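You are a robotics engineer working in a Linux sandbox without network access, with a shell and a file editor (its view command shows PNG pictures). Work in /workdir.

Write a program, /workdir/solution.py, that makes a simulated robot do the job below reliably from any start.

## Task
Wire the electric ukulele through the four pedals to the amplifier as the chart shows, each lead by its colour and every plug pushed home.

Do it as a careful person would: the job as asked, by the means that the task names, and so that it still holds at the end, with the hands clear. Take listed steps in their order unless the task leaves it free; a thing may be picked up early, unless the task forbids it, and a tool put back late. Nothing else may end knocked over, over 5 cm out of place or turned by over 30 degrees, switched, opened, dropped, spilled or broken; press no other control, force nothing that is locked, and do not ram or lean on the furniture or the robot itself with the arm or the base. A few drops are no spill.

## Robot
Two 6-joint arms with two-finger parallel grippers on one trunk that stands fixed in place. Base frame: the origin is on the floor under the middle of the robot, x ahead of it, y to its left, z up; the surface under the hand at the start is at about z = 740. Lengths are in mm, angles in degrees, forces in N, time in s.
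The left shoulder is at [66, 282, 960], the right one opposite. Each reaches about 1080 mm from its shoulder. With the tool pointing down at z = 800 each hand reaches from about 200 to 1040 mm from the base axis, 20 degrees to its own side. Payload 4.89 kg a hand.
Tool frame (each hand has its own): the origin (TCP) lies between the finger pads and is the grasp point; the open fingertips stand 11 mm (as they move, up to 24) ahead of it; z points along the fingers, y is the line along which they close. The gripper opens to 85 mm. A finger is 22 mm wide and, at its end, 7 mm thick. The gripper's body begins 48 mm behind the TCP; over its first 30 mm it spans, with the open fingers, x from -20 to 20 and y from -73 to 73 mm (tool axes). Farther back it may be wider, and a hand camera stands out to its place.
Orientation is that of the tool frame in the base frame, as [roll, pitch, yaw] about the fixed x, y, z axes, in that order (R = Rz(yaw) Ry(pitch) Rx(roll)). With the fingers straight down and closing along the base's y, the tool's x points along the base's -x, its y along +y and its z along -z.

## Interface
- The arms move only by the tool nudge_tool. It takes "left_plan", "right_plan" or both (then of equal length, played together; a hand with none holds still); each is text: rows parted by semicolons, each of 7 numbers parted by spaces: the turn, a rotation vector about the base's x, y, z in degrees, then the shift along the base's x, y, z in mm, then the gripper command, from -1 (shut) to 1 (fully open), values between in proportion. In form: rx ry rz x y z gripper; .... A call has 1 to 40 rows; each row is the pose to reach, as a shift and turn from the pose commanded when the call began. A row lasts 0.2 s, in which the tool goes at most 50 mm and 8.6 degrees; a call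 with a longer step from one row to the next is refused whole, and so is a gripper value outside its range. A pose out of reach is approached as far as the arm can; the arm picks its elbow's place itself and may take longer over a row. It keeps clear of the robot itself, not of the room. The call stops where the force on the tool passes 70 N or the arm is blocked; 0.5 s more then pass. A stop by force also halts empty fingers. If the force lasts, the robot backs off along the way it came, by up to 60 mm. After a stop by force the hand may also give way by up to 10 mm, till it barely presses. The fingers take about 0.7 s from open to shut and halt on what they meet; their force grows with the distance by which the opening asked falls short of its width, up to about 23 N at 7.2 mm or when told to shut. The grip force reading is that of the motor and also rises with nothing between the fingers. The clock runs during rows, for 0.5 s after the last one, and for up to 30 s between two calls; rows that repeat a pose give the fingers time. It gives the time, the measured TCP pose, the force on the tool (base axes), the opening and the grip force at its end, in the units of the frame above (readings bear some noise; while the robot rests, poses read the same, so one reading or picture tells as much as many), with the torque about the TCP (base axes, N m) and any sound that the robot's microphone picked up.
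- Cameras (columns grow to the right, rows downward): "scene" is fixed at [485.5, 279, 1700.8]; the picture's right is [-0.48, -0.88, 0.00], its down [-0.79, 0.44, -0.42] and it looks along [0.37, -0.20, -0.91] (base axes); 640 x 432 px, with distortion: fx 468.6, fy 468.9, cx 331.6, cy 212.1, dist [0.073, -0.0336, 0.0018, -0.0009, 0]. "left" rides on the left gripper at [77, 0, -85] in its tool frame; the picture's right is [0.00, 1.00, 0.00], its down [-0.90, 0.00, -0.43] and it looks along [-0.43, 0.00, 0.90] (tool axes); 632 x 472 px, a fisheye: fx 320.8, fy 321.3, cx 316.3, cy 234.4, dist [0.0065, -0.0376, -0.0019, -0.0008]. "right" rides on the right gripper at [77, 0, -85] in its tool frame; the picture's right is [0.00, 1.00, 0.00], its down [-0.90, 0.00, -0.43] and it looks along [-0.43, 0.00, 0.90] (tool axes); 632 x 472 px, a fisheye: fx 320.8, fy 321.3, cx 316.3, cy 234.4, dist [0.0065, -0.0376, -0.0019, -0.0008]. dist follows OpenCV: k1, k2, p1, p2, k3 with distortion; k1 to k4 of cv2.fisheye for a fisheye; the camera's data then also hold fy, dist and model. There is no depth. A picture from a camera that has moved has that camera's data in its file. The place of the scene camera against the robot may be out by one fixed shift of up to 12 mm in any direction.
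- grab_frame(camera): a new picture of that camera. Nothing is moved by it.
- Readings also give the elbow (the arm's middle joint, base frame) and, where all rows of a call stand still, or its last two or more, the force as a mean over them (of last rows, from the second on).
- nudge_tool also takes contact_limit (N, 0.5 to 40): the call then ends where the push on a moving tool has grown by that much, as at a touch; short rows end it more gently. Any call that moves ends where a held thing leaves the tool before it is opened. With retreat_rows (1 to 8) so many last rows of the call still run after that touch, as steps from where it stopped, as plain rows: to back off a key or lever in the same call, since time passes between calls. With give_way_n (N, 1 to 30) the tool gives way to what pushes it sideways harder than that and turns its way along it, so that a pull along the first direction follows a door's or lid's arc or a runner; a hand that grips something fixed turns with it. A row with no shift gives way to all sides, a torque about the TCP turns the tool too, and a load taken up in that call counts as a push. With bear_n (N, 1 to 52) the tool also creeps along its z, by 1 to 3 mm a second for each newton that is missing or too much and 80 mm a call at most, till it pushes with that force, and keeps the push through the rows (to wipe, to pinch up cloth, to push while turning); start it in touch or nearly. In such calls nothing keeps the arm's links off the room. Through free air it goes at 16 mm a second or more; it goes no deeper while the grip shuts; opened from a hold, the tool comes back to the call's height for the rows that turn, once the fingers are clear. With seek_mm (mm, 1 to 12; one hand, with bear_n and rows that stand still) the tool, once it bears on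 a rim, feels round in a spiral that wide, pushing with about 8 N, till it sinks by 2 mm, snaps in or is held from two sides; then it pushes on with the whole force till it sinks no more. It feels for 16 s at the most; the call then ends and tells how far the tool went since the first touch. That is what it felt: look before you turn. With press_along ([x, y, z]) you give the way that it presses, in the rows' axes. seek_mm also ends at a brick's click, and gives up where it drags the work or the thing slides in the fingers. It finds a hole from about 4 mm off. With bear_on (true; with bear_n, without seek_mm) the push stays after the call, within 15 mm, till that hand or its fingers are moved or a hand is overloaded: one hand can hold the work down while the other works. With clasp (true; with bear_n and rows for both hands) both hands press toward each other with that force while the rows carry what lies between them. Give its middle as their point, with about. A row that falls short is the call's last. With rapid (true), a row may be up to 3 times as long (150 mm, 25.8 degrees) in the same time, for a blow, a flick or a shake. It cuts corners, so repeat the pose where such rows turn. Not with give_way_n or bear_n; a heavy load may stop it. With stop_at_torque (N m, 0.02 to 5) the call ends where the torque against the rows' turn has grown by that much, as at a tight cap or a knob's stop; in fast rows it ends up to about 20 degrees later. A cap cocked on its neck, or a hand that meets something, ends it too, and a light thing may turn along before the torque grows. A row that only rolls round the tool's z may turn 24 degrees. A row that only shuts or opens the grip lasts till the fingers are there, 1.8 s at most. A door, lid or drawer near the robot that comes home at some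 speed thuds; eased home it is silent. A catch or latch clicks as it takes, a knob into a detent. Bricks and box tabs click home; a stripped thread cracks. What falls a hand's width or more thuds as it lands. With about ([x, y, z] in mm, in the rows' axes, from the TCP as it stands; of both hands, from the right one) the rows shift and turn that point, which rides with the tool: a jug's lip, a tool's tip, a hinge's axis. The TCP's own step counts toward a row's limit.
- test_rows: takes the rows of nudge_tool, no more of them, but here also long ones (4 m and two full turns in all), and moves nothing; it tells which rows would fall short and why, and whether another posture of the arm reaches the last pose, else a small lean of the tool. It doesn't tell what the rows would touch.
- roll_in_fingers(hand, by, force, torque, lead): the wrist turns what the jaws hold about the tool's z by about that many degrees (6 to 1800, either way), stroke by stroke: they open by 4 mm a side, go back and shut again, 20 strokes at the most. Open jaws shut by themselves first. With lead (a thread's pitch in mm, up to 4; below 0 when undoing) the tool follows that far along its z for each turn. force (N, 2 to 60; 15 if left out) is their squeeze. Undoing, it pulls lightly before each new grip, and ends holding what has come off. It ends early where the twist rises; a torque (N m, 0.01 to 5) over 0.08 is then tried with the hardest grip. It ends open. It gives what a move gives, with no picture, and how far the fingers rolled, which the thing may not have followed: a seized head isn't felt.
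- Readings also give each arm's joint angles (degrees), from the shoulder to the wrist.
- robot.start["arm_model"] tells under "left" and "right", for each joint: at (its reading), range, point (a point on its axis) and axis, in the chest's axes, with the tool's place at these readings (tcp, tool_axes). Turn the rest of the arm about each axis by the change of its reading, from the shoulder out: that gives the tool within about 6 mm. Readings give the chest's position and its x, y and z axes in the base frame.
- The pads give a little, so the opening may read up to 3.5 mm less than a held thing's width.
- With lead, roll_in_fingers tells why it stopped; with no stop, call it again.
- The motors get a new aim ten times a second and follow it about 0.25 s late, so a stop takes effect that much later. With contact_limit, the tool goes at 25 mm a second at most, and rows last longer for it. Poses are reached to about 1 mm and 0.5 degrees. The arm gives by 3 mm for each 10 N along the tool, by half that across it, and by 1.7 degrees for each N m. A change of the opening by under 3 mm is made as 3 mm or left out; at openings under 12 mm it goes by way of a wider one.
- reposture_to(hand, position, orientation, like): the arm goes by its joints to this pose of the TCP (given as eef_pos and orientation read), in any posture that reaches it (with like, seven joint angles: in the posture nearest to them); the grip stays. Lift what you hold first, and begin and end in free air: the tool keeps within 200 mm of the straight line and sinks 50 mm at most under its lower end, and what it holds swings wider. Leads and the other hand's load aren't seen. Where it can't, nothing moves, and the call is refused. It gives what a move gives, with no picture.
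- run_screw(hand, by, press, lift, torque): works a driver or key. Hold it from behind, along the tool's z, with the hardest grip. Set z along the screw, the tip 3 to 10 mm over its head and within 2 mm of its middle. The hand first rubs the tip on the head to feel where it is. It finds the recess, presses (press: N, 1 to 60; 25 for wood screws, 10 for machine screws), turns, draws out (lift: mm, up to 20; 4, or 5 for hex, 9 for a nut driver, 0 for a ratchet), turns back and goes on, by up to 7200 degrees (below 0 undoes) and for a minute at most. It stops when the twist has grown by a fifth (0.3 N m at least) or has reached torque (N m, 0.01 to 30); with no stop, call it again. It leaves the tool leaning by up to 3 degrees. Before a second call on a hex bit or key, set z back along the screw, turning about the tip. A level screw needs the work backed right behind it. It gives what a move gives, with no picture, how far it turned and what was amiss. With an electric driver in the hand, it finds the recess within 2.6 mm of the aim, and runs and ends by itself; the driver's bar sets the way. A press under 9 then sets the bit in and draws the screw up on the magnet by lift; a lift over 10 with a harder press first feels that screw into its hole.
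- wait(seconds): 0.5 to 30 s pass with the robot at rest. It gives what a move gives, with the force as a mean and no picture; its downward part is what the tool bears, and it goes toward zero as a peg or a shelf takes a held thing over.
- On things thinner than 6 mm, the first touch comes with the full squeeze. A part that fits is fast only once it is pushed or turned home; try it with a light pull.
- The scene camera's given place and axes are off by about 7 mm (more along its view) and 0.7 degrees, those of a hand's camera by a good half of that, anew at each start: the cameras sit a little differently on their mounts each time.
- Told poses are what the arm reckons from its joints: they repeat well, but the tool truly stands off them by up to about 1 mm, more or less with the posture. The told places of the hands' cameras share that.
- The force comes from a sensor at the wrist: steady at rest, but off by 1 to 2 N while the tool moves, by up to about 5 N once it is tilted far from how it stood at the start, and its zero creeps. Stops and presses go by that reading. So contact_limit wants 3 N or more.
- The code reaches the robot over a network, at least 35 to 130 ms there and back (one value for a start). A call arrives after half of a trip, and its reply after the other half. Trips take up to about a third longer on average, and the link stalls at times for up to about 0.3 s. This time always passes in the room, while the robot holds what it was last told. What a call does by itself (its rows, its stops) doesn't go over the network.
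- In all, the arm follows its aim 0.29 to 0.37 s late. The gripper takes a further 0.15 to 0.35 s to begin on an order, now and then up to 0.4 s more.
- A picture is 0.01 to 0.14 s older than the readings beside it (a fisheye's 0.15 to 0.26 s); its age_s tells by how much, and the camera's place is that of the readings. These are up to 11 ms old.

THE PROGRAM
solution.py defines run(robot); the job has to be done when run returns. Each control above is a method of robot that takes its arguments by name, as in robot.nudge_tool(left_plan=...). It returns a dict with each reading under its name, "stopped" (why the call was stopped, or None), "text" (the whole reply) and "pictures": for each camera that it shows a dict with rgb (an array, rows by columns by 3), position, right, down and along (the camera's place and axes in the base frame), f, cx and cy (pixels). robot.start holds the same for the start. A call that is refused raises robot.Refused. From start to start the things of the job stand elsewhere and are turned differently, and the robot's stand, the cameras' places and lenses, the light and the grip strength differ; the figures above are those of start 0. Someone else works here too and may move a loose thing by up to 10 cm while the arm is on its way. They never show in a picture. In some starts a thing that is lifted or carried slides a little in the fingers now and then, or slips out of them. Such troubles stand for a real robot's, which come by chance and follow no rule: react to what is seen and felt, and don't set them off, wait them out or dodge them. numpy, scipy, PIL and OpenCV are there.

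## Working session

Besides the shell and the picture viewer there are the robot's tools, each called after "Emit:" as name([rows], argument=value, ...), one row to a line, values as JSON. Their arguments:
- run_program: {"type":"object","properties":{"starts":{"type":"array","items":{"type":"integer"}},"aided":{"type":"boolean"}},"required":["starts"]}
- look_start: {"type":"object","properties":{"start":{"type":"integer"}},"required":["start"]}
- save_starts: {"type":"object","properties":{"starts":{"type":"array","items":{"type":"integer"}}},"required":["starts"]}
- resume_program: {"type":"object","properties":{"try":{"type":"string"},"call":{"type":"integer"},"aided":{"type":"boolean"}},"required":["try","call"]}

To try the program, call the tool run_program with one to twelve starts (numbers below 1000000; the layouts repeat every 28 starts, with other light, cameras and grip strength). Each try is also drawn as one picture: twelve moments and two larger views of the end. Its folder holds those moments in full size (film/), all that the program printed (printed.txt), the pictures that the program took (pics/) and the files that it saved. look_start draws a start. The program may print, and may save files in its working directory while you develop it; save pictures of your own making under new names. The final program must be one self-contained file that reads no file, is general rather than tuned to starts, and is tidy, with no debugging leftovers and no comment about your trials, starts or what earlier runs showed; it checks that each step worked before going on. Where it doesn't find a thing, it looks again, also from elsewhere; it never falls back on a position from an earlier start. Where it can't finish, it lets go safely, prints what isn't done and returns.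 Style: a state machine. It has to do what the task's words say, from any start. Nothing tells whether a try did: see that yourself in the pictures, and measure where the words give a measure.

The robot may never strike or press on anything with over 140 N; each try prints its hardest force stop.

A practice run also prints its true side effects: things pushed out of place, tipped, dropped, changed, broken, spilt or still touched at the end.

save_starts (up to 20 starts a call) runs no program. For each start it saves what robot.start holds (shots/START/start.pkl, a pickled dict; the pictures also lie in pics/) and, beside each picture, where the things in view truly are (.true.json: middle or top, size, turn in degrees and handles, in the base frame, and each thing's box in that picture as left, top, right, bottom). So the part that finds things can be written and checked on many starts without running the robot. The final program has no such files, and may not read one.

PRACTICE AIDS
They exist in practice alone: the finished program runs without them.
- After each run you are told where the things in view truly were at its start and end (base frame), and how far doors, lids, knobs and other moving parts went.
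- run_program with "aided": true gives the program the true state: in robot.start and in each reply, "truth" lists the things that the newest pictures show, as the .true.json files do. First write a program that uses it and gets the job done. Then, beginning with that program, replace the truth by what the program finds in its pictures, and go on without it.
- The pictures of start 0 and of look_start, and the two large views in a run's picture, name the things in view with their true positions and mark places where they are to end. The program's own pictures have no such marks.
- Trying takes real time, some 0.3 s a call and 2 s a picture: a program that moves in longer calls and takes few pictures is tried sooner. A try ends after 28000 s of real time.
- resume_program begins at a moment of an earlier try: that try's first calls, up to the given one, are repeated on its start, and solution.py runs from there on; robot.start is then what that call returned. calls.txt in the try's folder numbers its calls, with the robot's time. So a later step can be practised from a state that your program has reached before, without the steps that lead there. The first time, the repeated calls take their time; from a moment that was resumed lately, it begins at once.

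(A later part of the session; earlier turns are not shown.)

```bash
cd /workdir; cat src/40_plugs.py
```

```text
# ------------------------------------------------------------------------------------------- plugs

BARREL_RADIUS, BARREL_HALF, PIN_RADIUS, PIN_LENGTH, BOOT_LENGTH = 7.0, 14.0, 3.0, 30.0, 10.0


@dataclass
class Plug:
    """The middle of a plug's barrel and the direction of its pin."""
    centre: np.ndarray
    axis: np.ndarray

    @property
    def tip(self):
        return self.centre + (BARREL_HALF + PIN_LENGTH) * self.axis

    def out_of(self, pose):
        return Plug(pose.out(self.centre), pose.R @ self.axis)

    def into(self, pose):
        return Plug(pose.into(self.centre), self.axis @ pose.R)


def holding(held, plug, azimuth):
    """The tool pose that puts a held plug (tool frame) where plug is, with the wrist toward an azimuth."""
    R = frame_along(plug.axis, heading(azimuth)) @ frame_along(held.axis, -Z).T
    return Pose(plug.centre - R @ held.centre, R)


def outline_model():
    """Rows of a plug's outline: along, across, depth seen from behind and from the front, normal, weight."""
    rows = []
    for side in (-1, 1):
        rows += [(along, side * BARREL_RADIUS, 0, 0, 0, side, 1.0) for along in np.linspace(-12, 12, 9)]
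        rows += [(along, side * PIN_RADIUS, 0, 0, 0, side, 0.7) for along in np.linspace(21, 40, 6)]
        rows += [(along, side * across, 0, 0, 0, side, 1.0) for along, across in ((-18, 3.6), (-20, 3.3), (-22, 3.0))]
        for across in (1.5, 3.5, 5.0):
            depth = np.sqrt(6.7 ** 2 - across ** 2)
            rows.append((BARREL_HALF, side * across, -depth, depth, 1, 0, 1.5))
        rows += [(-BARREL_HALF, side * 5.2, 4.2, -4.2, -1, 0, 1.5), (-BARREL_HALF, side * 1.5, -3.7, -6.5, -1, 0, 1.5)]
    rows += [(-BARREL_HALF - BOOT_LENGTH, 0, -2, -2.5, -1, 0, 1.0), (BARREL_HALF + PIN_LENGTH, 0, 0, 0, 1, 0, 1.0)]
    return np.array(rows)


OUTLINE = outline_model()
PLUG_BALLS = np.array([(-19, 4), (-9, 7), (0, 7), (9, 7), (19, 3), (26, 3), (33, 3), (40, 3)])  # along, radius
BARREL_SPOTS = grid([-7, 0, 7], [-3.5, 0, 3.5], [0]).reshape(-1, 3)
BOOT_SPOTS = np.array([(-17, 0, 0), (-19, -1.5, 0), (-19, 1.5, 0), (-21, 0, 0)], float)
FLANK_SPOTS = np.vstack([grid([-8, 0, 8], [-12, 12], [0]), grid([24, 31, 38], [-6.5, 6.5], [0])]).reshape(-1, 3)
COARSE = (2.0, 2.0, 2.0, 1.5, 1.5, 1.0, 1.0)
FINE = (0.7, 0.7, 0.5, 0.5, 0.35, 0.35, 0.25, 0.25)


def close_to(plug, leeway):
    """A cost for fits that stray from a plug; it decides only what the pictures leave open."""
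    return lambda centres, axes: (norm(centres - plug.centre) ** 2 + norm(30 * (axes - plug.axis)) ** 2) / leeway ** 2 / 100


class PlugFit:
    """Fits the outline of a plug of one colour to several pictures."""

    def __init__(self, views, colour, shaded=True):
        self.views, self.layers = views, []
        for view in views:
            rgb = cv2.GaussianBlur(view.rgb, (0, 0), 0.7)
            paint = tint(rgb * (2 if shaded else 1), colour).astype(np.float32)
            self.layers.append((np.sqrt(rgb + 10), paint, ramp(rgb.max(axis=-1), 85, 40)))

    def evidence(self, centres, axes, spread):
        """For each view and trial plug: outline sharp, barrel painted, boot dark, surroundings painted too."""
        found = []
        for view, (shade, paint, boot) in zip(self.views, self.layers):
            ray = centres - view.eye.p
            across = unit(np.cross(axes, ray))
            basis = np.stack([axes, across, np.cross(across, axes)], -2)
            depth = np.where(dot(axes, ray)[:, None] > 0, OUTLINE[:, 2], OUTLINE[:, 3])
            edge = centres[:, None] + OUTLINE[:, :2] @ basis[:, :2] + depth[..., None] * basis[:, 2:]
            step = OUTLINE[:, 4:6] @ basis[:, :2] * np.maximum(spread, norm(ray) / view.focal[0])[:, None, None]
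            jump = norm(view.sample(shade, edge + step) - view.sample(shade, edge - step))
            sharp = (jump / (jump + 2.5)) @ OUTLINE[:, 6] / OUTLINE[:, 6].sum()
            barrel, heel, flank = (centres[:, None] + spots @ basis for spots in (BARREL_SPOTS, BOOT_SPOTS, FLANK_SPOTS))
            mottled = norm(np.diff(view.sample(shade, barrel).reshape(-1, 3, 3, 3), axis=1)).mean(axis=(1, 2))
            found.append((sharp, view.sample(paint, barrel).mean(axis=1) * ramp(mottled, 4, 1.5),
                          view.sample(boot, heel).mean(axis=1), view.sample(paint, flank).mean(axis=1)))
        return np.array(found)

    def score(self, centres, axes, spread):
        sharp, painted, dark, _ = self.evidence(centres, axes, spread).mean(axis=0)
        return sharp + (0.4 * painted + 0.3 * dark) * min(spread, 1)

    def refine(self, plug, spreads, cost=lambda centres, axes: 0):
        """Climbs to the best fit nearby, with an ever narrower look at the outline."""
        random = np.random.default_rng(0)
        centre, axis = plug.centre, plug.axis
        for spread in spreads:
            centres = centre + random.normal(size=(160, 3)) * spread
            axes = unit(axis + random.normal(size=(160, 3)) * spread / 20)
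            best = np.argsort(cost(centres, axes) - self.score(centres, axes, spread))[:12]
            centre, axis = centres[best].mean(axis=0), unit(axes[best].mean(axis=0))
        return Plug(centre, axis)

    def quality(self, plug):
        """The kinds of evidence for one plug, as means over the views."""
        return self.evidence(plug.centre[None], plug.axis[None], 0.8).mean(axis=0)[:, 0]

    def candidates(self, centres, axes, cost):
        """Fits that start from the best of the trial plugs, well apart, each with its quality."""
        scores = np.concatenate([self.score(centres[i:i + 2000], axes[i:i + 2000], 2.0)
                                 for i in range(0, len(centres), 2000)] or [[]])
        fits = []
        while len(fits) < 8 and (scores > 0.5).any():
            i = scores.argmax()
            plug = self.refine(Plug(centres[i], axes[i]), COARSE + FINE, cost)
            fits.append((plug, self.quality(plug)))
            scores[norm(centres - centres[i]) < 11] = 0
        return sorted(fits, key=lambda fit: -fit[1] @ [1, 0.3, 0.2, 0])


def find_lying(view, colour, middle, reach, hidden):
    """The plugs of a colour that lie on the table within reach of a middle, the clearest first."""
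    level = TABLE_Z + BARREL_RADIUS
    points = patch(np.r_[middle[:2], level], reach, 2.5)
    paint = cv2.blur(tint(view.sample(view.rgb, points), colour), (3, 3))
    lumps = paint - cv2.morphologyEx(paint, cv2.MORPH_OPEN, np.ones((15, 15)))
    seeds = points[(lumps > 0.3) & (lumps > 0.8 * maximum_filter(lumps, 7))]
    seeds = seeds[~hidden(view.eye.p, seeds)]
    directions = np.array([heading(angle) for angle in range(0, 360, 12)])

    def cost(centres, axes):
        return (np.maximum(level - centres[:, 2], 0) + np.abs(centres[:, 2] - level) / 10) / 30 + axes[:, 2] ** 2 / 2

    plugs = []
    trials = np.repeat(seeds, len(directions), 0), np.tile(directions, (len(seeds), 1))
    for plug, (sharp, painted, dark, spilled) in PlugFit([view], colour, shaded=False).candidates(*trials, cost):
        apart = all(norm(plug.centre - other.centre) > 12 for other in plugs)
        dbg_fit(plug, (sharp, painted, dark, spilled))
        if sharp > 0.33 and painted > 0.5 and dark > 0.2 and spilled < 0.3 and apart:
            plugs.append(plug)
    return plugs[:2]


def room_among(plugs, spot, axis, opening):
    """The gap between lying plugs and the space in which open fingers come down on a spot and close."""
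    jaws = Box(Pose(spot, turn(Z, angle_of(axis[1], axis[0]))), np.array([FINGER_HALF_WIDTH, opening / 2 + 7, 30]))
    along, radii = PLUG_BALLS.T
    return min([(jaws.distance(plug.centre + along[:, None] * plug.axis) - radii).min() for plug in plugs], default=np.inf)


def clutter(view, plug, along, aside, opening):
    """How much of the table is covered where open fingers would come down and close on a lying plug."""
    own = BARREL_RADIUS if along < BARREL_HALF else PIN_RADIUS
    across = aside + np.arange(-opening / 2 - 9, opening / 2 + 10)
    spots = grid(along + np.linspace(-13, 13, 14), across[np.abs(across) > own + 2], [0])[:, :, 0]
    rgb = view.sample(view.rgb, plug.centre + spots @ np.array([plug.axis, np.cross(Z, plug.axis), Z]))
    return np.mean((np.ptp(rgb, axis=-1) > 28) | (rgb.min(axis=-1) > 130) | (rgb.max(axis=-1) < 45))


def find_hanging(views, colour, around):
    """The plug that hangs, pin down, somewhere around a point."""
    fit = PlugFit(views, colour)
    span = np.arange(-100, 100, 2.5)
    points = around + grid(span, span, np.arange(-40, 110, 2.5)).reshape(len(span) ** 2, -1, 3)
    dark = np.min([view.sample(cv2.blur(layers[2], (3, 3)), points) for view, layers in zip(views, fit.layers)], axis=0)
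    boots = points[(dark > 0.5) & (dark >= maximum_filter(dark, 3) - 0.2)]
    tilts = unit([-Z] + [tilt * heading(angle) - Z for tilt in (0.17, 0.36) for angle in range(0, 360, 40)])
    axes = np.tile(tilts, (len(boots), 1))
    centres = np.repeat(boots, len(tilts), 0) + (BARREL_HALF + BOOT_LENGTH / 2) * axes
    for view, layers in zip(views, fit.layers):
        painted = layers[1][tuple(np.clip(view.project(centres)[:, ::-1].astype(int), 0, np.array(layers[1].shape) - 1).T)] > 0.2
        centres, axes = centres[painted], axes[painted]
    for plug, (sharp, painted, dark, _) in fit.candidates(centres, axes, lambda centres, axes: (1 + axes[:, 2]) / 4):
        dbg_fit(plug, (sharp, painted, dark, _))
        if len(views) > 1 and sharp > 0.3 and painted > 0.4 and dark > 0.4:
            return plug
    raise Setback(f"the hanging {colour} plug is not seen")


def find_held(views, colour, held):
    """The plug between the fingers, in the tool frame: as it was held, unless it has clearly slid or turned."""
    fit = PlugFit([view.in_tool_frame() for view in views], colour)
    shifts = grid(np.arange(-12, 13, 2), [0], np.arange(-12, 13, 2)).reshape(-1, 3)
    turned = [turn(Y, angle) @ held.axis for angle in range(-30, 31, 5)]
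    centres, axes = np.tile(held.centre + shifts, (len(turned), 1)), np.repeat(turned, len(shifts), 0)
    cost = close_to(held, 6.0)
    i = np.argmax(fit.score(centres, axes, 1.5) - cost(centres, axes))
    plug = fit.refine(Plug(centres[i], axes[i]), COARSE[3:] + FINE, cost)
    sharp, sharp_before = fit.quality(plug)[0], fit.quality(fit.refine(held, FINE, close_to(held, 0.7)))[0]
    dbg('hold', (plug.centre - held.centre).round(1), (plug.tip - held.tip).round(1), round(sharp, 2), round(sharp_before, 2))
    return plug if sharp > max(0.45, sharp_before + 0.08) else held


def stand_out(views, colour, seated, point):
    """By how much the plug in the socket at a point is seen to stand above its seat; infinite where the hole is bare."""
    views = [view for view in views
             if norm(view.project(seated.centre) - view.centre) < 230 and norm(view.eye.p - point) < 380]
    if not views:
        return 0.0
    heights = np.arange(-4, PIN_LENGTH, 0.5)
    scores = PlugFit(views, colour).score(seated.centre + heights[:, None] * Z, np.tile(-Z, (len(heights), 1)), 0.8)
    bare = any(score > 0.7 for view in views for _, score in socket_marks(view, point, 3))
    dbg('stand_out', colour, heights[scores.argmax()], scores.max().round(2), bare)
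    if scores.max() > 0.7:
        return heights[scores.argmax()]
    return np.inf if bare else 0.0


def stirred(before, after):
    """Whether anything has moved between two pictures from the same place."""
    change = cv2.blur(after.rgb / after.rgb.mean() - before.rgb / before.rgb.mean(), (5, 5))
    return (np.abs(change).max(axis=-1) > 0.2).sum() > 25
```

```bash
cd /workdir; cat dev/inject2.py dev/hooks.py; ls runs/024_start35; cat runs/024_start35/printed.txt | head -50
```

```text
SEEN = {}; RND = []
def AT(job, name):
    if not job.lead: return
    rig = job.rig
    if not RND:
        RND.append(np.random.default_rng(int(abs(rig.robot.start['left_eef_pos'][0] * 10 + rig.robot.start['right_eef_pos'][1] * 1000)))); r = RND[0]
        for l in job.leads:
            for s in l.sockets.values():
                if s.device in LOOSE:
                    d = heading(r.uniform(0, 360)) * r.uniform(60, 100); s.point = s.point + d
                    b = job.plan.solid[s.device]; b.pose = b.pose.shifted(d); dbg('INJECT moved', s.device, d.round())
        RND.append(dict(zip(LEAD_COLOURS, r.permutation(['last', 'aloft', 'pair', 'slide', 'slide']))))
    r = RND[0]; c = job.lead.colour; k = (c, name); SEEN[k] = n = SEEN.get(k, 0) + 1; ev = RND[1][c]
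    def slip(h):
        dbg('INJECT slip', c, h, name, rig.aim[h].p.round()); rig.grip(h, 24); rig.wait(1); rig.grip(h, 0)
    if name == 'pick_up' and n == 1 and ev == 'slide':
        d = heading(r.uniform(0, 360)) * r.uniform(40, 100); p = job.pinch; dbg('INJECT lead moved', d.round())
        p.pose = p.pose.shifted(d); p.plug = Plug(p.plug.centre + d, p.plug.axis); p.spot = p.spot + d
    if name == 'insert' and n == 2 and ev == 'last':
        slip([h for h in HANDS if job.held[h]][0]); return job.decide
    if name == 'take' and n == 1 and ev == 'aloft':
        h = [h for h in HANDS if job.held[h]][0]; slip(h); return job.decide
    if name == 'insert' and n == 1 and ev == 'pair':
        slip(HANDS[r.integers(2)]); return job.decide
    if name == 'insert' and n == 1 and ev == 'slide':
        for h in HANDS:
            p = job.held[h]; d = r.uniform(-6, 6, 3) * [1, 0, 1]; a = r.uniform(-12, 12); dbg('INJECT slide', h, d.round(1), round(a))
            job.held[h] = Plug(p.centre + d, turn(Y, a) @ p.axis)
import pickle, time, os, traceback, builtins
DEV = dict(calls=0, views=[], state='', t0=time.time())
def dbg(*a):
    with open('log.txt', 'a') as f: builtins.print(*a, file=f)
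def dbg_fit(*a): pass
def print(*a, **k):
    dbg(f"!! [{DEV['calls']}]", *a); builtins.print(f"[{DEV['calls']}]", *a, flush=True)
class Counted:
    def __init__(s, r): s._r = r; s.start = r.start; s.Refused = r.Refused
    def __getattr__(s, n):
        f = getattr(s._r, n)
        def g(**k):
            DEV['calls'] += 1
            r = f(**k); DEV['last'] = r
            if r.get('time') is not None: DEV['time'] = r['time']
            if (r.get('stopped') or r.get('heard')) and 'seek_mm' not in k: dbg(f"   [{DEV['calls']}] {r.get('heard','')} {r.get('stopped')}"[:200])
            return r
        return g
_look = Rig.look
def look(self, hand):
    v = _look(self, hand); v.truth = DEV['last'].get('truth')
    d = {k: x for k, x in vars(v).items() if k != 'rgb'}; d.update({k: (d[k].p, d[k].R) for k in ('tool', 'told', 'eye')})
    job = DEV['job']
    d.update(state=DEV['state'], call=DEV['calls'], gain=self.gain[hand], colour=job.lead and job.lead.colour,
             held={h: p and (p.centre, p.axis) for h, p in job.held.items()}, other=(lambda P: (P.p, P.R))(self.measured(OTHER[hand])))
    os.makedirs('v', exist_ok=True); pickle.dump(d, open(f"v/{DEV['calls']:04d}.pkl", 'wb'))
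    return v
Rig.look = look
class _P(pickle.Pickler):
    def persistent_id(s, o):
        if isinstance(o, Counted): return 'robot'
        if isinstance(o, type) and o.__name__ in globals() and globals()[o.__name__] is o: return o.__name__
def _save(job, name):
    rd = job.rig.reading; job.rig.reading = {k: v for k, v in rd.items() if k != 'pictures'}
    fl, job.failed = job.failed, None
    os.makedirs('s', exist_ok=True)
    try: _P(open(f"s/{DEV['calls']:04d}_{name}.pkl", 'wb')).dump((job, name, DEV['calls']))
    except Exception as e: dbg('nosave', e)
    job.rig.reading = rd; job.failed = fl
def _wrap(name):
    f = getattr(Job, name)
    def g(self):
        DEV['state'] = name; DEV['job'] = self
        dbg(f"[{DEV['calls']}] t={DEV.get('time',0):.0f} real={time.time()-DEV['t0']:.0f} {name} {self.lead.colour if self.lead else ''}")
        _save(self, name)
        if 'AT' in globals():
            nxt = AT(self, name)
            if nxt is not None: return nxt or None
        return f(self)
    g.__name__ = name
    setattr(Job, name, g)
for _n in 'survey find pick_up take dangle insert unplug put_off inspect reseat finish'.split(): _wrap(_n)
def run(robot):
    r = Counted(robot)
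    if 'RESUME' in globals():
        class U(pickle.Unpickler):
            def persistent_load(s, i): return r if i == 'robot' else globals()[i]
        job, name, DEV['calls'] = U(open(RESUME, 'rb')).load()
        job.rig.reading = robot.start; DEV['job'] = job
        if 'PATCH' in globals(): PATCH(job)
        first = getattr(job, name); job.survey = lambda: (job.__dict__.pop('survey'), first)[1]
    else: job = Job(r)
    DEV['job'] = job
    try: job.run()
    except Exception: print(traceback.format_exc())
    print('END time', DEV.get('time'), 'real', round(time.time() - DEV['t0']))
calls.txt
film
film.png
log.txt
pics
printed.txt
s
solution.py
v
[135] pick_up: no red plug is seen where a hand can take it
[289] take: the hanging blue plug is not seen
[299] take: the hanging blue plug is not seen
[309] take: the hanging blue plug is not seen
[584] Not done: these leads are not home at both ends: red
[584] END time 1528.7 real 1911
```

```bash
cd /workdir; cut -c1-220 runs/024_start35/log.txt | head -150
```

```text
[0] t=0 real=0 survey 
calibration 76 0.18 [ -1.1  -0.4 -11.7  -0.2   0.2   0.5   3.1  -0.7   2.   -0.2  -0.4   0.1]
   lying err [0.6, 1.1] true [[842.0, -79.0, 747.0], [841.0, -129.0, 747.0]]
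   lying err [1.8, 1.6] true [[842.0, -79.0, 747.0], [841.0, -129.0, 747.0]]
   lying err [1.0, 0.3] true [[847.0, 251.0, 747.0], [871.0, 207.0, 747.0]]
   lying err [] true [[847.0, 251.0, 747.0], [871.0, 207.0, 747.0]]
   lying err [1.7] true [[847.0, -194.0, 747.0], [836.0, -243.0, 747.0]]
   lying err [1.2, 1.2] true [[847.0, -194.0, 747.0], [836.0, -243.0, 747.0]]
   lying err [0.5, 1.0] true [[833.0, 127.0, 747.0], [848.0, 79.0, 747.0]]
   lying err [0.4, 1.2] true [[833.0, 127.0, 747.0], [848.0, 79.0, 747.0]]
   lying err [1.3, 1.0] true [[830.0, 24.0, 747.0], [830.0, -26.0, 747.0]]
   lying err [1.7, 1.0] true [[830.0, 24.0, 747.0], [830.0, -26.0, 747.0]]
[39] t=62 real=68 find white
INJECT moved red [-71.   3.   0.]
INJECT moved black [-56. -27.   0.]
   lying err [1.2, 0.7] true [[830.0, 24.0, 747.0], [830.0, -26.0, 747.0]]
pinch right 20.5 [840.2 -26.9 747.2] 14.0 [ 0.   0.  18.5]
pinch right 20.5 [840.2 -26.9 747.2] 14.0 [ 0.   0.  18.5]
[42] t=70 real=75 pick_up white
   lying err [0.6, 1.2] true [[830.0, 24.0, 747.0], [830.0, -26.0, 747.0]]
pinch right 20.5 [838.9 -26.7 747.5] 14.0 [ 0.   0.  18.5]
closed right 14.4 [-0.3 -0.1 18.6] [0.999 0.002 0.034]
[51] t=116 real=133 take white
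INJECT slip white right take [ 829.  -32. 1354.]
   [52] thud, thud, thud None
LOST right
[56] t=128 real=141 find white
   lying err [0.8, 0.9] true [[843.0, -34.0, 747.0], [821.0, -21.0, 747.0]]
pinch right -12.9 [815.6 -13.1 747.2] 14.0 [-3.4 -2.1 18.5]
   lying err [1.0, 0.9] true [[843.0, -34.0, 747.0], [821.0, -21.0, 747.0]]
pinch right -12.6 [815.8 -13.4 747.3] 14.0 [-3.3 -2.2 18.5]
pinch right -12.6 [815.8 -13.4 747.3] 14.0 [-3.3 -2.2 18.5]
[63] t=147 real=158 pick_up white
   lying err [0.5, 0.4] true [[843.0, -34.0, 747.0], [821.0, -21.0, 747.0]]
pinch right -9.6 [815.4 -12.7 747.2] 14.0 [-3.4 -2.1 18.5]
closed right 13.9 [ 0.5 -4.2 18.6] [0.999 0.004 0.038]
[72] t=199 real=218 take white
   true hanging ([819.0, 8.0, 966.0], 2) err [-1.3 -0.3 -1. ]
azimuth 140 19
moved [ 0.  -0.2  0.2] [818.1   7.6 975.2] [-0.045  0.005 -0.999]
closed left 13.9 [ 4.4  0.6 16.3] [ 0.647 -0.     0.762]
[89] t=228 real=264 dangle white
[93] t=241 real=282 take white
   true hanging ([821.0, 10.0, 959.0], 6) err [-0.6 -1.3 -1.2]
azimuth -140 33
moved [-0.  -0.   0.4] [820.3   7.7 968.2] [ 0.011  0.089 -0.996]
closed right 13.9 [ 4.1  0.5 16.3] [0.64  0.011 0.768]
[104] t=258 real=304 insert white
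hold [-0.9 -0.8  0.5] [-0.1 -0.6 -0.2] 0.49 0.49
marks [(array([-1.1, -0.1,  0. ]), np.float64(0.92))]
PUSHED white left 150 0 depth 31.2 snap [0.5 0.1 1.7] [[0.2, 0.2, -18.9]]
[114] t=292 real=349 insert white
relocated [56.2 27.5  0. ]
hold [-0.4 -0.5  1.2] [ 0.2 -0.4  0.7] 0.58 0.58
marks [(array([-0.1, -0.4,  0. ]), np.float64(0.89))]
PUSHED white right -150 0 depth 30.6 snap [0.2 1.2 2.3] [[-0.5, -0.2, -18.2]]
[125] t=318 real=383 find red
   lying err [1.0, 1.5] true [[842.0, -79.0, 747.0], [841.0, -129.0, 747.0]]
pinch right 22.6 [ 851.2 -130.2  747.2] 14.0 [ 0.   0.  18.5]
pinch right 22.6 [ 851.2 -130.2  747.2] 14.0 [ 0.   0.  18.5]
[128] t=323 real=389 pick_up red
INJECT lead moved [ 21. -93.   0.]
   lying err [] true [[842.0, -79.0, 747.0], [841.0, -129.0, 747.0]]
   lying err [] true [[842.0, -79.0, 747.0], [841.0, -129.0, 747.0]]
   lying err [] true [[842.0, -79.0, 747.0], [841.0, -129.0, 747.0]]
!! [135] pick_up: no red plug is seen where a hand can take it
[135] t=337 real=400 find red
   lying err [1.0, 1.0] true [[842.0, -79.0, 747.0], [841.0, -129.0, 747.0]]
pinch right 22.6 [ 850.9 -130.2  747.2] 14.0 [ 0.   0.  18.5]
pinch right 22.6 [ 850.9 -130.2  747.2] 14.0 [ 0.   0.  18.5]
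[138] t=343 real=405 pick_up red
   lying err [0.8, 0.8] true [[842.0, -79.0, 747.0], [841.0, -129.0, 747.0]]
pinch right 22.6 [ 850.9 -130.1  747.2] 14.0 [ 0.   0.  18.5]
closed right 14.4 [-0.2 -0.3 18.4] [ 0.998 -0.002  0.059]
[148] t=393 real=456 take red
   true hanging ([842.0, 6.0, 965.0], 2) err [-0.8  0.3 -0.7]
azimuth 140 23
moved [-0.2 -0.5 -0.3] [840.8   5.7 974. ] [ 0.038  0.023 -0.999]
closed left 14.4 [ 4.2 -0.7 15.7] [ 0.64  -0.012  0.768]
[160] t=413 real=478 dangle red
[164] t=425 real=493 take red
   true hanging ([819.0, -2.0, 963.0], 3) err [ 0.1 -0.8 -1.1]
azimuth -140 20
moved [-0.1  0.5 -0.7] [819.3  -1.7 971.2] [-0.016 -0.049 -0.999]
closed right 14.4 [ 3.4 -0.1 16.1] [0.641 0.008 0.767]
[175] t=442 real=514 insert red
INJECT slide left [ 5.9 -0.   5. ] -11
INJECT slide right [-0.9 -0.  -3.5] 11
hold [ 0.9 -0.6  3.2] [-1.3 -0.7  5.8] 0.59 0.56
marks [(array([-0.7, -0.6,  0. ]), np.float64(0.98))]
PUSHED red right -150 0 depth 0.5 None [3.1 2.2 9. ] [[-0.3, -0.1, -1.2]]
PUSHED red right -150 6 depth 4.5 None [1.8 2.3 8.5] [[4.9, -2.0, -4.4]]
PUSHED red right -150 -6 depth 25.6 None [1.1 1.7 3.2] [[5.9, -0.2, -15.1]]
closed right 0.0 [ 4.  -0.  16.4] [0.644 0.001 0.765]
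[195] t=527 real=636 insert red
relocated [72.  -3.7  0. ]
hold [-6.  -0.8 -5.2] [ 0.5 -1.  -9.5] 0.53 0.29
marks [(array([-0.6, -0.5,  0. ]), np.float64(0.98))]
PUSHED red left 150 0 depth 29.2 snap [0.2 0.8 2.4] [[-1.9, 0.6, -19.7]]
[206] t=557 real=673 find blue
   lying err [0.5, 0.4] true [[833.0, 127.0, 747.0], [848.0, 79.0, 747.0]]
pinch left 22.6 [842.3 130.1 747.2] 14.0 [ 0.   0.  18.5]
pinch left 22.6 [842.3 130.1 747.2] 14.0 [ 0.   0.  18.5]
[209] t=562 real=678 pick_up blue
   lying err [0.8, 0.8] true [[833.0, 127.0, 747.0], [848.0, 79.0, 747.0]]
pinch left 22.6 [842.5 129.3 747.6] 14.0 [ 0.   0.  18.5]
closed left 14.4 [-0.1  0.3 18.7] [ 0.999 -0.002  0.044]
[219] t=611 real=736 take blue
   true hanging ([840.0, -8.0, 970.0], 2) err [-0.  -0.3 -0.9]
azimuth -140 24
moved [ 0.1 -0.2 -0.1] [839.6  -8.4 978.9] [ 0.039 -0.01  -0.999]
closed right 14.4 [ 3.7  0.4 16.7] [0.641 0.004 0.767]
[236] t=639 real=777 dangle blue
[240] t=652 real=795 take blue
   true hanging ([821.0, 2.0, 966.0], 2) err [-1.1 -0.5 -0.5]
azimuth 140 19
moved [0.  0.1 0.2] [820.2   1.4 975.7] [-0.028  0.033 -0.999]
closed left 14.4 [ 3.9 -0.1 17. ] [ 0.645 -0.     0.764]
[251] t=668 real=815 insert blue
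hold [-0.4 -0.8  0.6] [ 0.5 -1.2 -0.1] 0.56 0.56
marks [(array([-0.6, -0. ,  0. ]), np.float64(0.96))]
PUSHED blue left 150 0 depth 30.4 snap [0.7 0.1 2.5] [[-0.8, 0.2, -27.8]]
[261] t=698 real=852 insert blue
INJECT slip blue right insert [ 747. -128.  942.]
   [262] thud None
LOST right
[266] t=710 real=860 unplug blue
closed left 14.4 [ 4.2  0.2 17.1] [ 0.641 -0.003  0.767]
   [272] pop None
PULLED None 14.4 [ 0.4 -0.7  0. ]
[272] t=729 real=873 take blue
   hanging MISSED 2 ([891.0, 2.0, 1085.0], 5)
   hanging MISSED 3 ([891.0, 0.0, 1085.0], 5)
   hanging MISSED 4 ([891.0, 0.0, 1085.0], 5)
!! [289] take: the hanging blue plug is not seen
[289] t=776 real=956 take blue
   hanging MISSED 2 ([891.0, 0.0, 1085.0], 5)
   hanging MISSED 3 ([891.0, 0.0, 1085.0], 5)
   hanging MISSED 4 ([891.0, 0.0, 1085.0], 5)
!! [299] take: the hanging blue plug is not seen
[299] t=791 real=985 take blue
   hanging MISSED 2 ([891.0, 0.0, 1085.0], 5)
   hanging MISSED 3 ([891.0, 0.0, 1085.0], 5)
   hanging MISSED 4 ([891.0, 0.0, 1085.0], 5)
!! [309] take: the hanging blue plug is not seen
[309] t=806 real=1019 put_off blue
[314] t=826 real=1044 find green
   lying err [0.7, 1.0] true [[847.0, -194.0, 747.0], [836.0, -243.0, 747.0]]
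pinch right 24.9 [ 845.5 -245.4  747.2] 14.0 [ 0.   0.  18.5]
pinch right 24.9 [ 845.5 -245.4  747.2] 14.0 [ 0.   0.  18.5]
```

```bash
cd /workdir; cut -c1-220 runs/024_start48/log.txt | grep -n -i -E "insert red|PUSHED|PRESSED|stand_out|reloc|marks|hold |INJECT|!!" | head -90
```

```text
14:INJECT moved red [30. 54.  0.]
15:INJECT moved black [73. -7.  0.]
34:[80] t=167 real=198 insert red
35:hold [-0.6  0.   1. ] [ 0.8  0.  -0.2] 0.6 0.6
36:marks [(array([ 2.4, -1.6,  0. ]), np.float64(0.97))]
37:PUSHED red right -150 0 depth 29.8 snap [0.4 2.  2.4] [[-0.3, -0.5, -18.6]]
38:[91] t=202 real=243 insert red
39:INJECT slip red left insert [747. 407. 940.]
50:[119] t=284 real=334 insert red
51:hold [-0.1 -0.2  0.8] [ 0.5 -0.2  0.2] 0.6 0.6
52:marks [(array([ 0.1, -0.1,  0. ]), np.float64(0.97))]
53:PUSHED red right -150 0 depth 29.8 snap [0. 2. 2.] [[-0.3, -0.3, -18.7]]
54:[129] t=318 real=377 insert red
55:relocated [-29.5 -54.9   0. ]
56:hold [ 0.4  0.4 -0.5] [ 0.4  0.2 -0.5] 0.54 0.54
57:marks [(array([0.4, 0.3, 0. ]), np.float64(0.79))]
58:PUSHED red left 150 0 depth 26.0 None [ 1.1 -1.6  2.6] [[-0.9, 0.5, -25.3]]
61:PRESSED 25.9 26.2 False [ 2.4 -1.8  4. ]
64:PRESSED 26.1 26.5 False [ 2.2 -1.8  1.7]
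67:PRESSED 26.4 26.5 False [ 1.8 -2.4  3.7]
88:INJECT slip white left insert [816.   4. 992.]
90:hold [-0.3  0.2  0.3] [ 0.4 -0.  -0.3] 0.5 0.5
91:marks [(array([-2.1,  0.6,  0. ]), np.float64(0.92))]
92:PUSHED white left 150 0 depth 29.8 snap [ 0.3 -1.1  1.7] [[-0.8, 0.1, -28.7]]
94:relocated [-73.2   6.1   0. ]
95:hold [-0.7 -0.1  0.6] [-0.1 -0.5  0. ] 0.62 0.62
96:marks [(array([-0.6,  0. ,  0. ]), np.float64(0.89))]
97:PUSHED white right -150 0 depth 31.6 snap [-1.5  2.3  4.5] [[0.7, 0.3, -18.9]]
103:INJECT lead moved [56. 16.  0.]
119:INJECT slide left [-4.5  0.   3.8] -11
120:INJECT slide right [ 4.4 -0.   2.1] 9
121:hold [ 3.3  0.2 -3. ] [ 7.2 -0.4 -5.4] 0.54 0.48
122:marks [(array([-0.1, -0.1,  0. ]), np.float64(0.96))]
123:PUSHED blue left 150 0 depth 3.8 None [0.2 0.9 6.5] [[0.3, 0.4, -1.1]]
124:PUSHED blue left 150 6 depth 5.4 None [-0.1 -0.7  6.8] [[0.2, 0.5, -1.7]]
125:PUSHED blue left 150 -6 depth 8.6 None [ 2.  -3.5  6.7] [[2.1, -2.7, -3.2]]
128:hold [-4.1  0.4 -2.2] [-7.2  0.2  1. ] 0.62 0.4
129:marks [(array([-0.8,  0.1,  0. ]), np.float64(0.93))]
130:PUSHED blue right -180 0 depth 30.5 snap [0.2 1.1 2.3] [[0.5, 0.6, -20.1]]
136:INJECT lead moved [-67.  19.   0.]
153:INJECT slide left [5.6 0.  1.7] 3
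154:INJECT slide right [-2.4  0.  -3.1] 5
155:hold [-5.4 -0.1 -2.4] [-7.  -0.2 -0.9] 0.58 0.33
156:marks [(array([ 1. , -0.5, -0. ]), np.float64(0.98))]
157:PUSHED yellow left 190 0 depth 29.2 snap [ 1.4 -1.1  3.7] [[-1.8, -0.2, -29.6]]
159:hold [0.9 0.2 4.2] [-0.4 -0.2  5.4] 0.6 0.41
160:marks [(array([ 0.4, -0.3,  0. ]), np.float64(0.98))]
161:PUSHED yellow right -160 0 depth 30.5 snap [0.6 1.8 2.7] [[1.3, 0.3, -20.0]]
171:INJECT slip green right take [ 830.  -33. 1352.]
194:hold [ 0.4  0.  -1. ] [ 1.6  0.  -2. ] 0.55 0.54
195:marks [(array([ 0.3, -0.1,  0. ]), np.float64(0.95))]
196:PUSHED green left 190 0 depth 30.0 snap [ 1.2 -1.1  4.7] [[-0.8, -0.4, -18.4]]
198:hold [-0.3  0.5 -0.7] [ 0.   0.1 -1. ] 0.58 0.58
199:marks [(array([-0.2, -0.1,  0. ]), np.float64(0.98))]
200:PUSHED green right -190 0 depth 30.5 snap [-0.4  1.   3. ] [[-0.9, 0.3, -28.5]]
202:stand_out red 1.5 0.71 False
203:stand_out red -2.0 0.92 False
204:stand_out yellow -1.0 0.99 False
205:stand_out yellow -1.0 0.79 False
206:stand_out green -1.0 0.89 False
207:stand_out green -0.5 0.93 False
208:stand_out blue 8.0 0.28 True
219:hold [ 0.4  0.  -1.8] [-3.3 -0.   0.9] 0.55 0.57
220:marks [(array([ 0.1,  0. , -0. ]), np.float64(0.96))]
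221:PUSHED blue left 180 0 depth 30.3 snap [ 0.6 -0.8  3.4] [[-0.7, -0.2, -19.4]]
223:hold [ 0.7  0.3 -0.4] [ 1.4 -0.1 -1. ] 0.59 0.58
224:marks [(array([ 0.4, -0.2,  0. ]), np.float64(0.93))]
225:PUSHED blue right -180 0 depth 30.1 snap [0.1 0.8 2.2] [[-0.7, 0.2, -18.4]]
227:stand_out red 0.5 0.71 False
228:stand_out red -1.5 0.92 False
229:stand_out yellow -1.0 1.0 False
230:stand_out yellow -1.0 0.77 False
231:stand_out green -0.5 0.88 False
232:stand_out green -0.5 0.94 False
233:stand_out blue -0.5 0.86 False
234:stand_out blue -0.5 0.94 False
235:stand_out white 0.0 1.0 False
236:stand_out white 0.0 1.05 False
238:!! [521] All leads are wired.
239:!! [521] END time 1385.0 real 1645
```

```bash
cd /workdir; cut -c1-220 runs/024_start35/log.txt | sed -n '150,300p' | grep -v "lying err"; echo; sed -n 52,70p runs/024_start48/log.txt | cut -c1-250
```

```text
pinch right 24.9 [ 845.5 -245.4  747.2] 14.0 [ 0.   0.  18.5]
[318] t=835 real=1053 pick_up green
INJECT lead moved [ 53. -68.   0.]
pinch right 24.9 [ 845.4 -245.6  747.3] 14.0 [ 0.   0.  18.5]
closed right 14.4 [-0.5 -0.3 18.5] [0.998 0.001 0.059]
[329] t=890 real=1129 take green
   true hanging ([842.0, 7.0, 966.0], 2) err [-1.1 -0.1 -0.9]
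azimuth 140 24
moved [-0.2 -0.4  0. ] [840.5   6.4 975.1] [ 0.038  0.015 -0.999]
closed left 14.4 [ 3.2 -0.4 16. ] [ 0.643 -0.001  0.766]
[341] t=909 real=1154 dangle green
[345] t=922 real=1171 take green
   true hanging ([820.0, -2.0, 965.0], 3) err [-0.2 -1.  -0.5]
azimuth -140 18
moved [ 0.   0.1 -0.2] [820.1  -2.5 974.3] [-0.028 -0.042 -0.999]
closed right 14.4 [ 4.3  0.2 16.2] [0.644 0.005 0.765]
[357] t=939 real=1193 insert green
INJECT slide left [-5.3  0.  -1.4] -11
INJECT slide right [-3.1 -0.  -4.8] 3
hold [ 4.3 -0.9  2.6] [ 7.4 -0.8  0.8] 0.49 0.33
marks [(array([-0.2, -0.3,  0. ]), np.float64(0.96))]
PUSHED green left 150 0 depth 2.3 None [-0.2 -2.9  8.8] [[-0.3, 0.3, -1.4]]
PUSHED green left 150 6 depth 2.2 None [-0.4  0.1  9.3] [[0.1, 0.1, 0.0]]
PUSHED green left 150 -6 depth 7.6 None [-0.2 -0.2  1.5] [[2.1, -1.0, -5.8]]
closed left 14.4 [ 4.1 -0.1 15.9] [0.644 0.    0.765]
   [374]  stopped in row 12 (left hand): the force on the tool changed by as much as was asked; the commanded pose now lies on the row's line, as far along as the tool got
PRESSED 7.6 8.4 False [ 1.3 -0.9  4. ]
closed left 14.4 [ 4.   0.  16.2] [0.64  0.007 0.768]
   [379]  stopped in row 16 (left hand): the force on the tool changed by as much as was asked; the commanded pose now lies on the row's line, as far along as the tool got
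PRESSED 8.3 24.5 False [ 0.4  0.4 -1.8]
closed left 13.9 [ 4.5 -0.1 17.2] [ 0.64  -0.005  0.768]
   [384] snap stopped in row 14 (left hand): the force on the tool changed by as much as was asked; the commanded pose now lies on the row's line, as far along as the tool got
PRESSED 25.1 30.0 True [-0.1  2.   2.9]
[387] t=1042 real=1331 insert green
hold [ 1.5 -0.5  6.4] [ 0.7 -0.9  7.1] 0.6 0.41
marks [(array([ 0. , -0.1,  0. ]), np.float64(0.98))]
PUSHED green right -150 0 depth 30.9 snap [ 1.2 -0.3  2.4] [[1.1, 0.8, -20.6]]
[396] t=1071 real=1361 find yellow
pinch left 24.3 [883.  214.2 747.7] 14.0 [ 0.   0.  18.5]
pinch left 24.3 [883.  214.2 747.7] 14.0 [ 0.   0.  18.5]
[399] t=1077 real=1367 pick_up yellow
pinch left 24.5 [855.5 254.7 747.3] 14.0 [ 0.   0.  18.5]
closed left 14.4 [-0.   0.3 18.6] [ 0.999 -0.004  0.04 ]
[410] t=1132 real=1433 take yellow
   true hanging ([841.0, -7.0, 973.0], 2) err [-0.8 -0.1 -0.9]
azimuth -140 23
moved [ 0.1 -0.2  0.3] [839.8  -7.2 982.4] [ 0.043 -0.009 -0.999]
closed right 14.4 [ 3.8 -0.5 16.5] [0.643 0.    0.766]
[422] t=1152 real=1459 dangle yellow
[426] t=1164 real=1476 take yellow
   true hanging ([823.0, 2.0, 971.0], 3) err [-1.8  0.5 -0.6]
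azimuth 140 15
moved [ 0.1 -0.5 -0.2] [821.7   1.7 980.2] [-0.041  0.042 -0.998]
closed left 14.4 [ 3.7 -0.7 16.4] [ 0.647 -0.008  0.762]
[437] t=1181 real=1499 insert yellow
INJECT slip yellow right insert [ 858.    2. 1332.]
   [438] thud None
LOST right
[442] t=1193 real=1510 take yellow
   true hanging ([835.0, -30.0, 976.0], 3) err [-0.6 -0.9 -0.6]
azimuth -140 50
moved [-0.1  0.   0.1] [834.3 -30.5 985.5] [ 0.014 -0.047 -0.999]
closed right 13.9 [ 3.8  0.2 15.9] [ 0.641 -0.001  0.768]
[459] t=1237 real=1568 insert yellow
hold [-0.6 -0.6  0.7] [-0.7 -0.5  0.8] 0.57 0.57
marks [(array([-0.7, -0.8,  0. ]), np.float64(0.99))]
PUSHED yellow left 180 0 depth 30.4 snap [ 0.2 -1.1  2.7] [[-0.2, -0.2, -18.8]]
[469] t=1268 real=1607 insert yellow
hold [-0.8 -1.1  1.3] [ 0.1 -1.2  0.6] 0.57 0.56
marks [(array([ 0.5, -0. ,  0. ]), np.float64(0.98))]
PUSHED yellow right -200 0 depth 29.8 snap [1.4 0.7 3.4] [[-0.7, 0.1, -18.8]]
[479] t=1295 real=1643 find blue
pinch left 13.8 [875.4  39.  747.1] 14.0 [ 0.   0.  18.5]
pinch left 16.9 [874.1  39.5 747.1] 14.0 [ 0.   0.  18.5]
pinch left 16.9 [874.1  39.5 747.1] 14.0 [ 0.   0.  18.5]
[486] t=1310 real=1658 pick_up blue
pinch left 15.2 [874.1  40.2 747.9] 14.0 [ 0.   0.  18.5]
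closed left 13.9 [ 0.8 -0.1 18.6] [ 0.998 -0.001  0.064]
[497] t=1360 real=1711 take blue
   true hanging ([851.0, -14.0, 989.0], 5) err [-0.3 -0.9 -0.8]
azimuth -140 25
moved [ 0.   0.2 -0. ] [851.1 -15.6 998.1] [-0.035  0.091 -0.995]
closed right 14.4 [ 3.8 -0.3 17.1] [0.647 0.003 0.763]
[510] t=1381 real=1739 dangle blue
[514] t=1394 real=1758 take blue
   true hanging ([828.0, 18.0, 976.0], 18) err [-0.9 -0.7 -0.2]
azimuth 160 58
moved [-0.  -0.5 -0.3] [828.1  13.7 984.9] [-0.086  0.302 -0.949]
closed left 14.4 [ 3.9 -0.3 16.1] [0.648 0.006 0.762]
[527] t=1415 real=1785 insert blue
hold [ 0.2 -0.5 -0.5] [ 1.4 -0.3 -1.5] 0.58 0.57
marks []
PUSHED blue left 180 0 depth 30.7 snap [0.  0.  2.6] [[-0.9, -0.1, -18.8]]
[537] t=1446 real=1831 insert blue
hold [-0.9 -1.2  1.4] [ 0.4 -1.3  0.2] 0.58 0.58
marks [(array([-0. , -0.3,  0. ]), np.float64(0.93))]
PUSHED blue right -180 0 depth 30.6 snap [0.9 0.9 2. ] [[-1.1, -0.1, -18.5]]
[546] t=1471 real=1860 inspect blue
stand_out red -0.5 0.81 False
stand_out red 7.5 0.21 True
[565] t=1498 real=1886 inspect red
stand_out red -1.0 0.78 False
stand_out yellow -1.0 1.01 False
stand_out yellow -1.5 0.8 False
stand_out green -0.5 0.94 False
stand_out green -1.0 0.94 False
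stand_out blue -0.5 0.92 False
stand_out blue -1.5 0.95 False
stand_out white -1.0 0.98 False
stand_out white -1.5 1.04 False
[583] t=1524 real=1909 finish red
!! [584] Not done: these leads are not home at both ends: red
!! [584] END time 1528.7 real 1911

marks [(array([ 0.1, -0.1,  0. ]), np.float64(0.97))]
PUSHED red right -150 0 depth 29.8 snap [0. 2. 2.] [[-0.3, -0.3, -18.7]]
[129] t=318 real=377 insert red
relocated [-29.5 -54.9   0. ]
hold [ 0.4  0.4 -0.5] [ 0.4  0.2 -0.5] 0.54 0.54
marks [(array([0.4, 0.3, 0. ]), np.float64(0.79))]
PUSHED red left 150 0 depth 26.0 None [ 1.1 -1.6  2.6] [[-0.9, 0.5, -25.3]]
closed left 14.1 [ 4.6 -0.2 16.7] [0.643 0.    0.766]
   [142]  stopped in row 10 (left hand): the force on the tool changed by as much as was asked; the commanded pose now lies on the row's line, as far along as the tool got
PRESSED 25.9 26.2 False [ 2.4 -1.8  4. ]
closed left 14.1 [ 4.5  0.1 16.9] [ 0.647 -0.     0.763]
   [147]  stopped in row 11 (left hand): the force on the tool changed by as much as was asked; the commanded pose now lies on the row's line, as far along as the tool got
PRESSED 26.1 26.5 False [ 2.2 -1.8  1.7]
closed left 14.1 [ 3.4  0.3 16.1] [0.639 0.001 0.769]
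   [151]  stopped in row 11 (left hand): the force on the tool changed by as much as was asked; the commanded pose now lies on the row's line, as far along as the tool got
PRESSED 26.4 26.5 False [ 1.8 -2.4  3.7]
[154] t=371 real=429 find white
   lying err [1.0, 1.7] true [[820.0, 52.0, 747.0], [836.0, 3.0, 747.0]]
pinch left 21.1 [831.1  55.4 747.1] 14.0 [ 0.   0.  18.5]
```

```bash
cd /workdir; cat runs/024_start48/calls.txt | sed -n '128,160p' | cut -c1-260; cat dev/sv.py
```

```text
128 312.9 s nudge_tool
129 317.9 s nudge_tool
130 319.9 s nudge_tool
131 319.9 s grab_frame
132 322.2 s nudge_tool
133 322.3 s grab_frame
134 323.8 s nudge_tool
135 323.9 s grab_frame
136 326.0 s nudge_tool
137 331.2 s nudge_tool
138 332.9 s nudge_tool
139 334.2 s nudge_tool
140 335.5 s nudge_tool
141 337.4 s nudge_tool
142 340.0 s nudge_tool
143 341.9 s nudge_tool
144 343.2 s nudge_tool
145 344.5 s nudge_tool
146 346.6 s nudge_tool
147 349.4 s nudge_tool
148 351.2 s nudge_tool
149 352.5 s nudge_tool
150 354.4 s nudge_tool
151 357.2 s nudge_tool
152 359.3 s nudge_tool
153 368.7 s nudge_tool
154 371.2 s nudge_tool
155 373.5 s nudge_tool
156 376.7 s nudge_tool
157 376.8 s grab_frame
158 380.9 s nudge_tool
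159 382.8 s nudge_tool
160 382.9 s grab_frame
import sys
from views import *
a=sys.argv
V=runviews(a[1],int(a[2]),int(a[3])); print([v.call for v in V])
show(V,cols=int(a[4]) if len(a)>4 else 4,scale=float(a[5]) if len(a)>5 else 0.75,crop=tuple(map(int,a[6].split(','))) if len(a)>6 else None)
```

```bash
cd /workdir; grep -H "PUSHED" runs/0{15,16,17,18,19,20,21,22,23,24}*/log.txt | grep -v snap | cut -c1-170; echo; grep -h "PUSHED" runs/0{17,18,19,23,24}*/log.txt | grep -c snap; echo; grep -H PRESSED runs/0{15,16,17,18,19}*/log.txt | cut -c1-150
```

```text
runs/017_start34/log.txt:PUSHED white right -150 0 depth 21.4 None [ 1.9 -0.2 -1.7] [[-0.5, -0.3, -8.2]]
runs/018_start1/log.txt:PUSHED blue right -150 0 depth 24.6 None [ 2.4  2.1 -1.8] [[-0.5, 0.1, -12.4]]
runs/018_start8/log.txt:PUSHED yellow right -180 0 depth 27.5 None [-1.   0.3  2.8] [[-2.0, -0.4, -26.2]]
runs/023_start95/log.txt:PUSHED red right -150 0 depth 26.9 None [0.6 0.2 1.8] [[3.8, 2.6, -25.4]]
runs/023_start95/log.txt:PUSHED blue left 150 0 depth 25.4 None [ 0.8 -1.8 -8.6] [[0.0, 0.0, -13.4]]
runs/023_start99/log.txt:PUSHED blue left 150 0 depth 20.5 None [-1.   1.2  1.4] [[0.1, -0.3, -7.8]]
runs/024_start35/log.txt:PUSHED red right -150 0 depth 0.5 None [3.1 2.2 9. ] [[-0.3, -0.1, -1.2]]
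runs/024_start35/log.txt:PUSHED red right -150 6 depth 4.5 None [1.8 2.3 8.5] [[4.9, -2.0, -4.4]]
runs/024_start35/log.txt:PUSHED red right -150 -6 depth 25.6 None [1.1 1.7 3.2] [[5.9, -0.2, -15.1]]
runs/024_start35/log.txt:PUSHED green left 150 0 depth 2.3 None [-0.2 -2.9  8.8] [[-0.3, 0.3, -1.4]]
runs/024_start35/log.txt:PUSHED green left 150 6 depth 2.2 None [-0.4  0.1  9.3] [[0.1, 0.1, 0.0]]
runs/024_start35/log.txt:PUSHED green left 150 -6 depth 7.6 None [-0.2 -0.2  1.5] [[2.1, -1.0, -5.8]]
runs/024_start37/log.txt:PUSHED white right -150 0 depth 7.4 None [ 0.7 -3.1  8.1] [[2.9, -1.9, -3.4]]
runs/024_start42/log.txt:PUSHED blue right -190 0 depth 0.6 None [-0.1 -0.1  7. ] [[0.0, 0.4, -1.2]]
runs/024_start42/log.txt:PUSHED blue right -190 6 depth 1.0 None [-0.1  0.3  6.4] [[0.1, 0.4, 0.0]]
runs/024_start42/log.txt:PUSHED blue right -190 -6 depth 6.3 None [-0.3  0.6  1.1] [[3.5, -0.3, -6.0]]
runs/024_start42/log.txt:PUSHED blue right -190 0 depth 1.4 None [-1.7  1.4  6.8] [[-0.1, 0.3, 0.0]]
runs/024_start42/log.txt:PUSHED blue right -190 6 depth 1.3 None [-1.2  1.7  6.9] [[0.4, 0.2, 0.0]]
runs/024_start42/log.txt:PUSHED blue right -190 -6 depth 6.5 None [-0.5  0.7  0.8] [[5.4, -0.7, -5.7]]
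runs/024_start42/log.txt:PUSHED blue right -190 0 depth 1.5 None [-1.  -0.2  7.2] [[0.0, 0.4, 0.0]]
runs/024_start42/log.txt:PUSHED blue right -190 6 depth 1.6 None [-1.8  1.5  7.1] [[0.2, 0.2, 0.0]]
runs/024_start42/log.txt:PUSHED blue right -190 -6 depth 2.0 None [-1.6  1.5  6.6] [[-0.1, 0.2, -0.6]]
runs/024_start48/log.txt:PUSHED red left 150 0 depth 26.0 None [ 1.1 -1.6  2.6] [[-0.9, 0.5, -25.3]]
runs/024_start48/log.txt:PUSHED blue left 150 0 depth 3.8 None [0.2 0.9 6.5] [[0.3, 0.4, -1.1]]
runs/024_start48/log.txt:PUSHED blue left 150 6 depth 5.4 None [-0.1 -0.7  6.8] [[0.2, 0.5, -1.7]]
runs/024_start48/log.txt:PUSHED blue left 150 -6 depth 8.6 None [ 2.  -3.5  6.7] [[2.1, -2.7, -3.2]]
runs/024_start53/log.txt:PUSHED white right -150 0 depth 17.6 None [ 0.4 -1.3  0. ] [[-0.1, -0.4, -7.8]]
runs/024_start53/log.txt:PUSHED blue right -200 0 depth 10.7 None [-1.9  0.8  1. ] [[-2.7, -2.0, -1.3]]

267

runs/017_start34/log.txt:PRESSED 21.2 31.8 True [-0.4  3.7  7.3]
runs/018_start1/log.txt:PRESSED 24.5 30.9 True [ 0.3  0.4 12. ]
runs/018_start8/log.txt:PRESSED 27.2 27.8 False [-1.7 -1.7 17.7]
runs/018_start8/log.txt:PRESSED 27.6 27.7 False [-2.2 -1.1 15.8]
runs/018_start8/log.txt:PRESSED 27.5 27.8 False [-2.5  0.1 18.5]
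runs/018_start8/log.txt:PRESSED 27.7 28.0 False [-1.3 -1.2 15.4]grep: runs/015*/log.txt: No such file or directory
grep: runs/016*/log.txt: No such file or directory
grep: runs/019*/log.txt: No such file or directory
grep: runs/019*/log.txt: No such file or directory
grep: runs/015*/log.txt: No such file or directory
grep: runs/016*/log.txt: No such file or directory
grep: runs/019*/log.txt: No such file or directory
```

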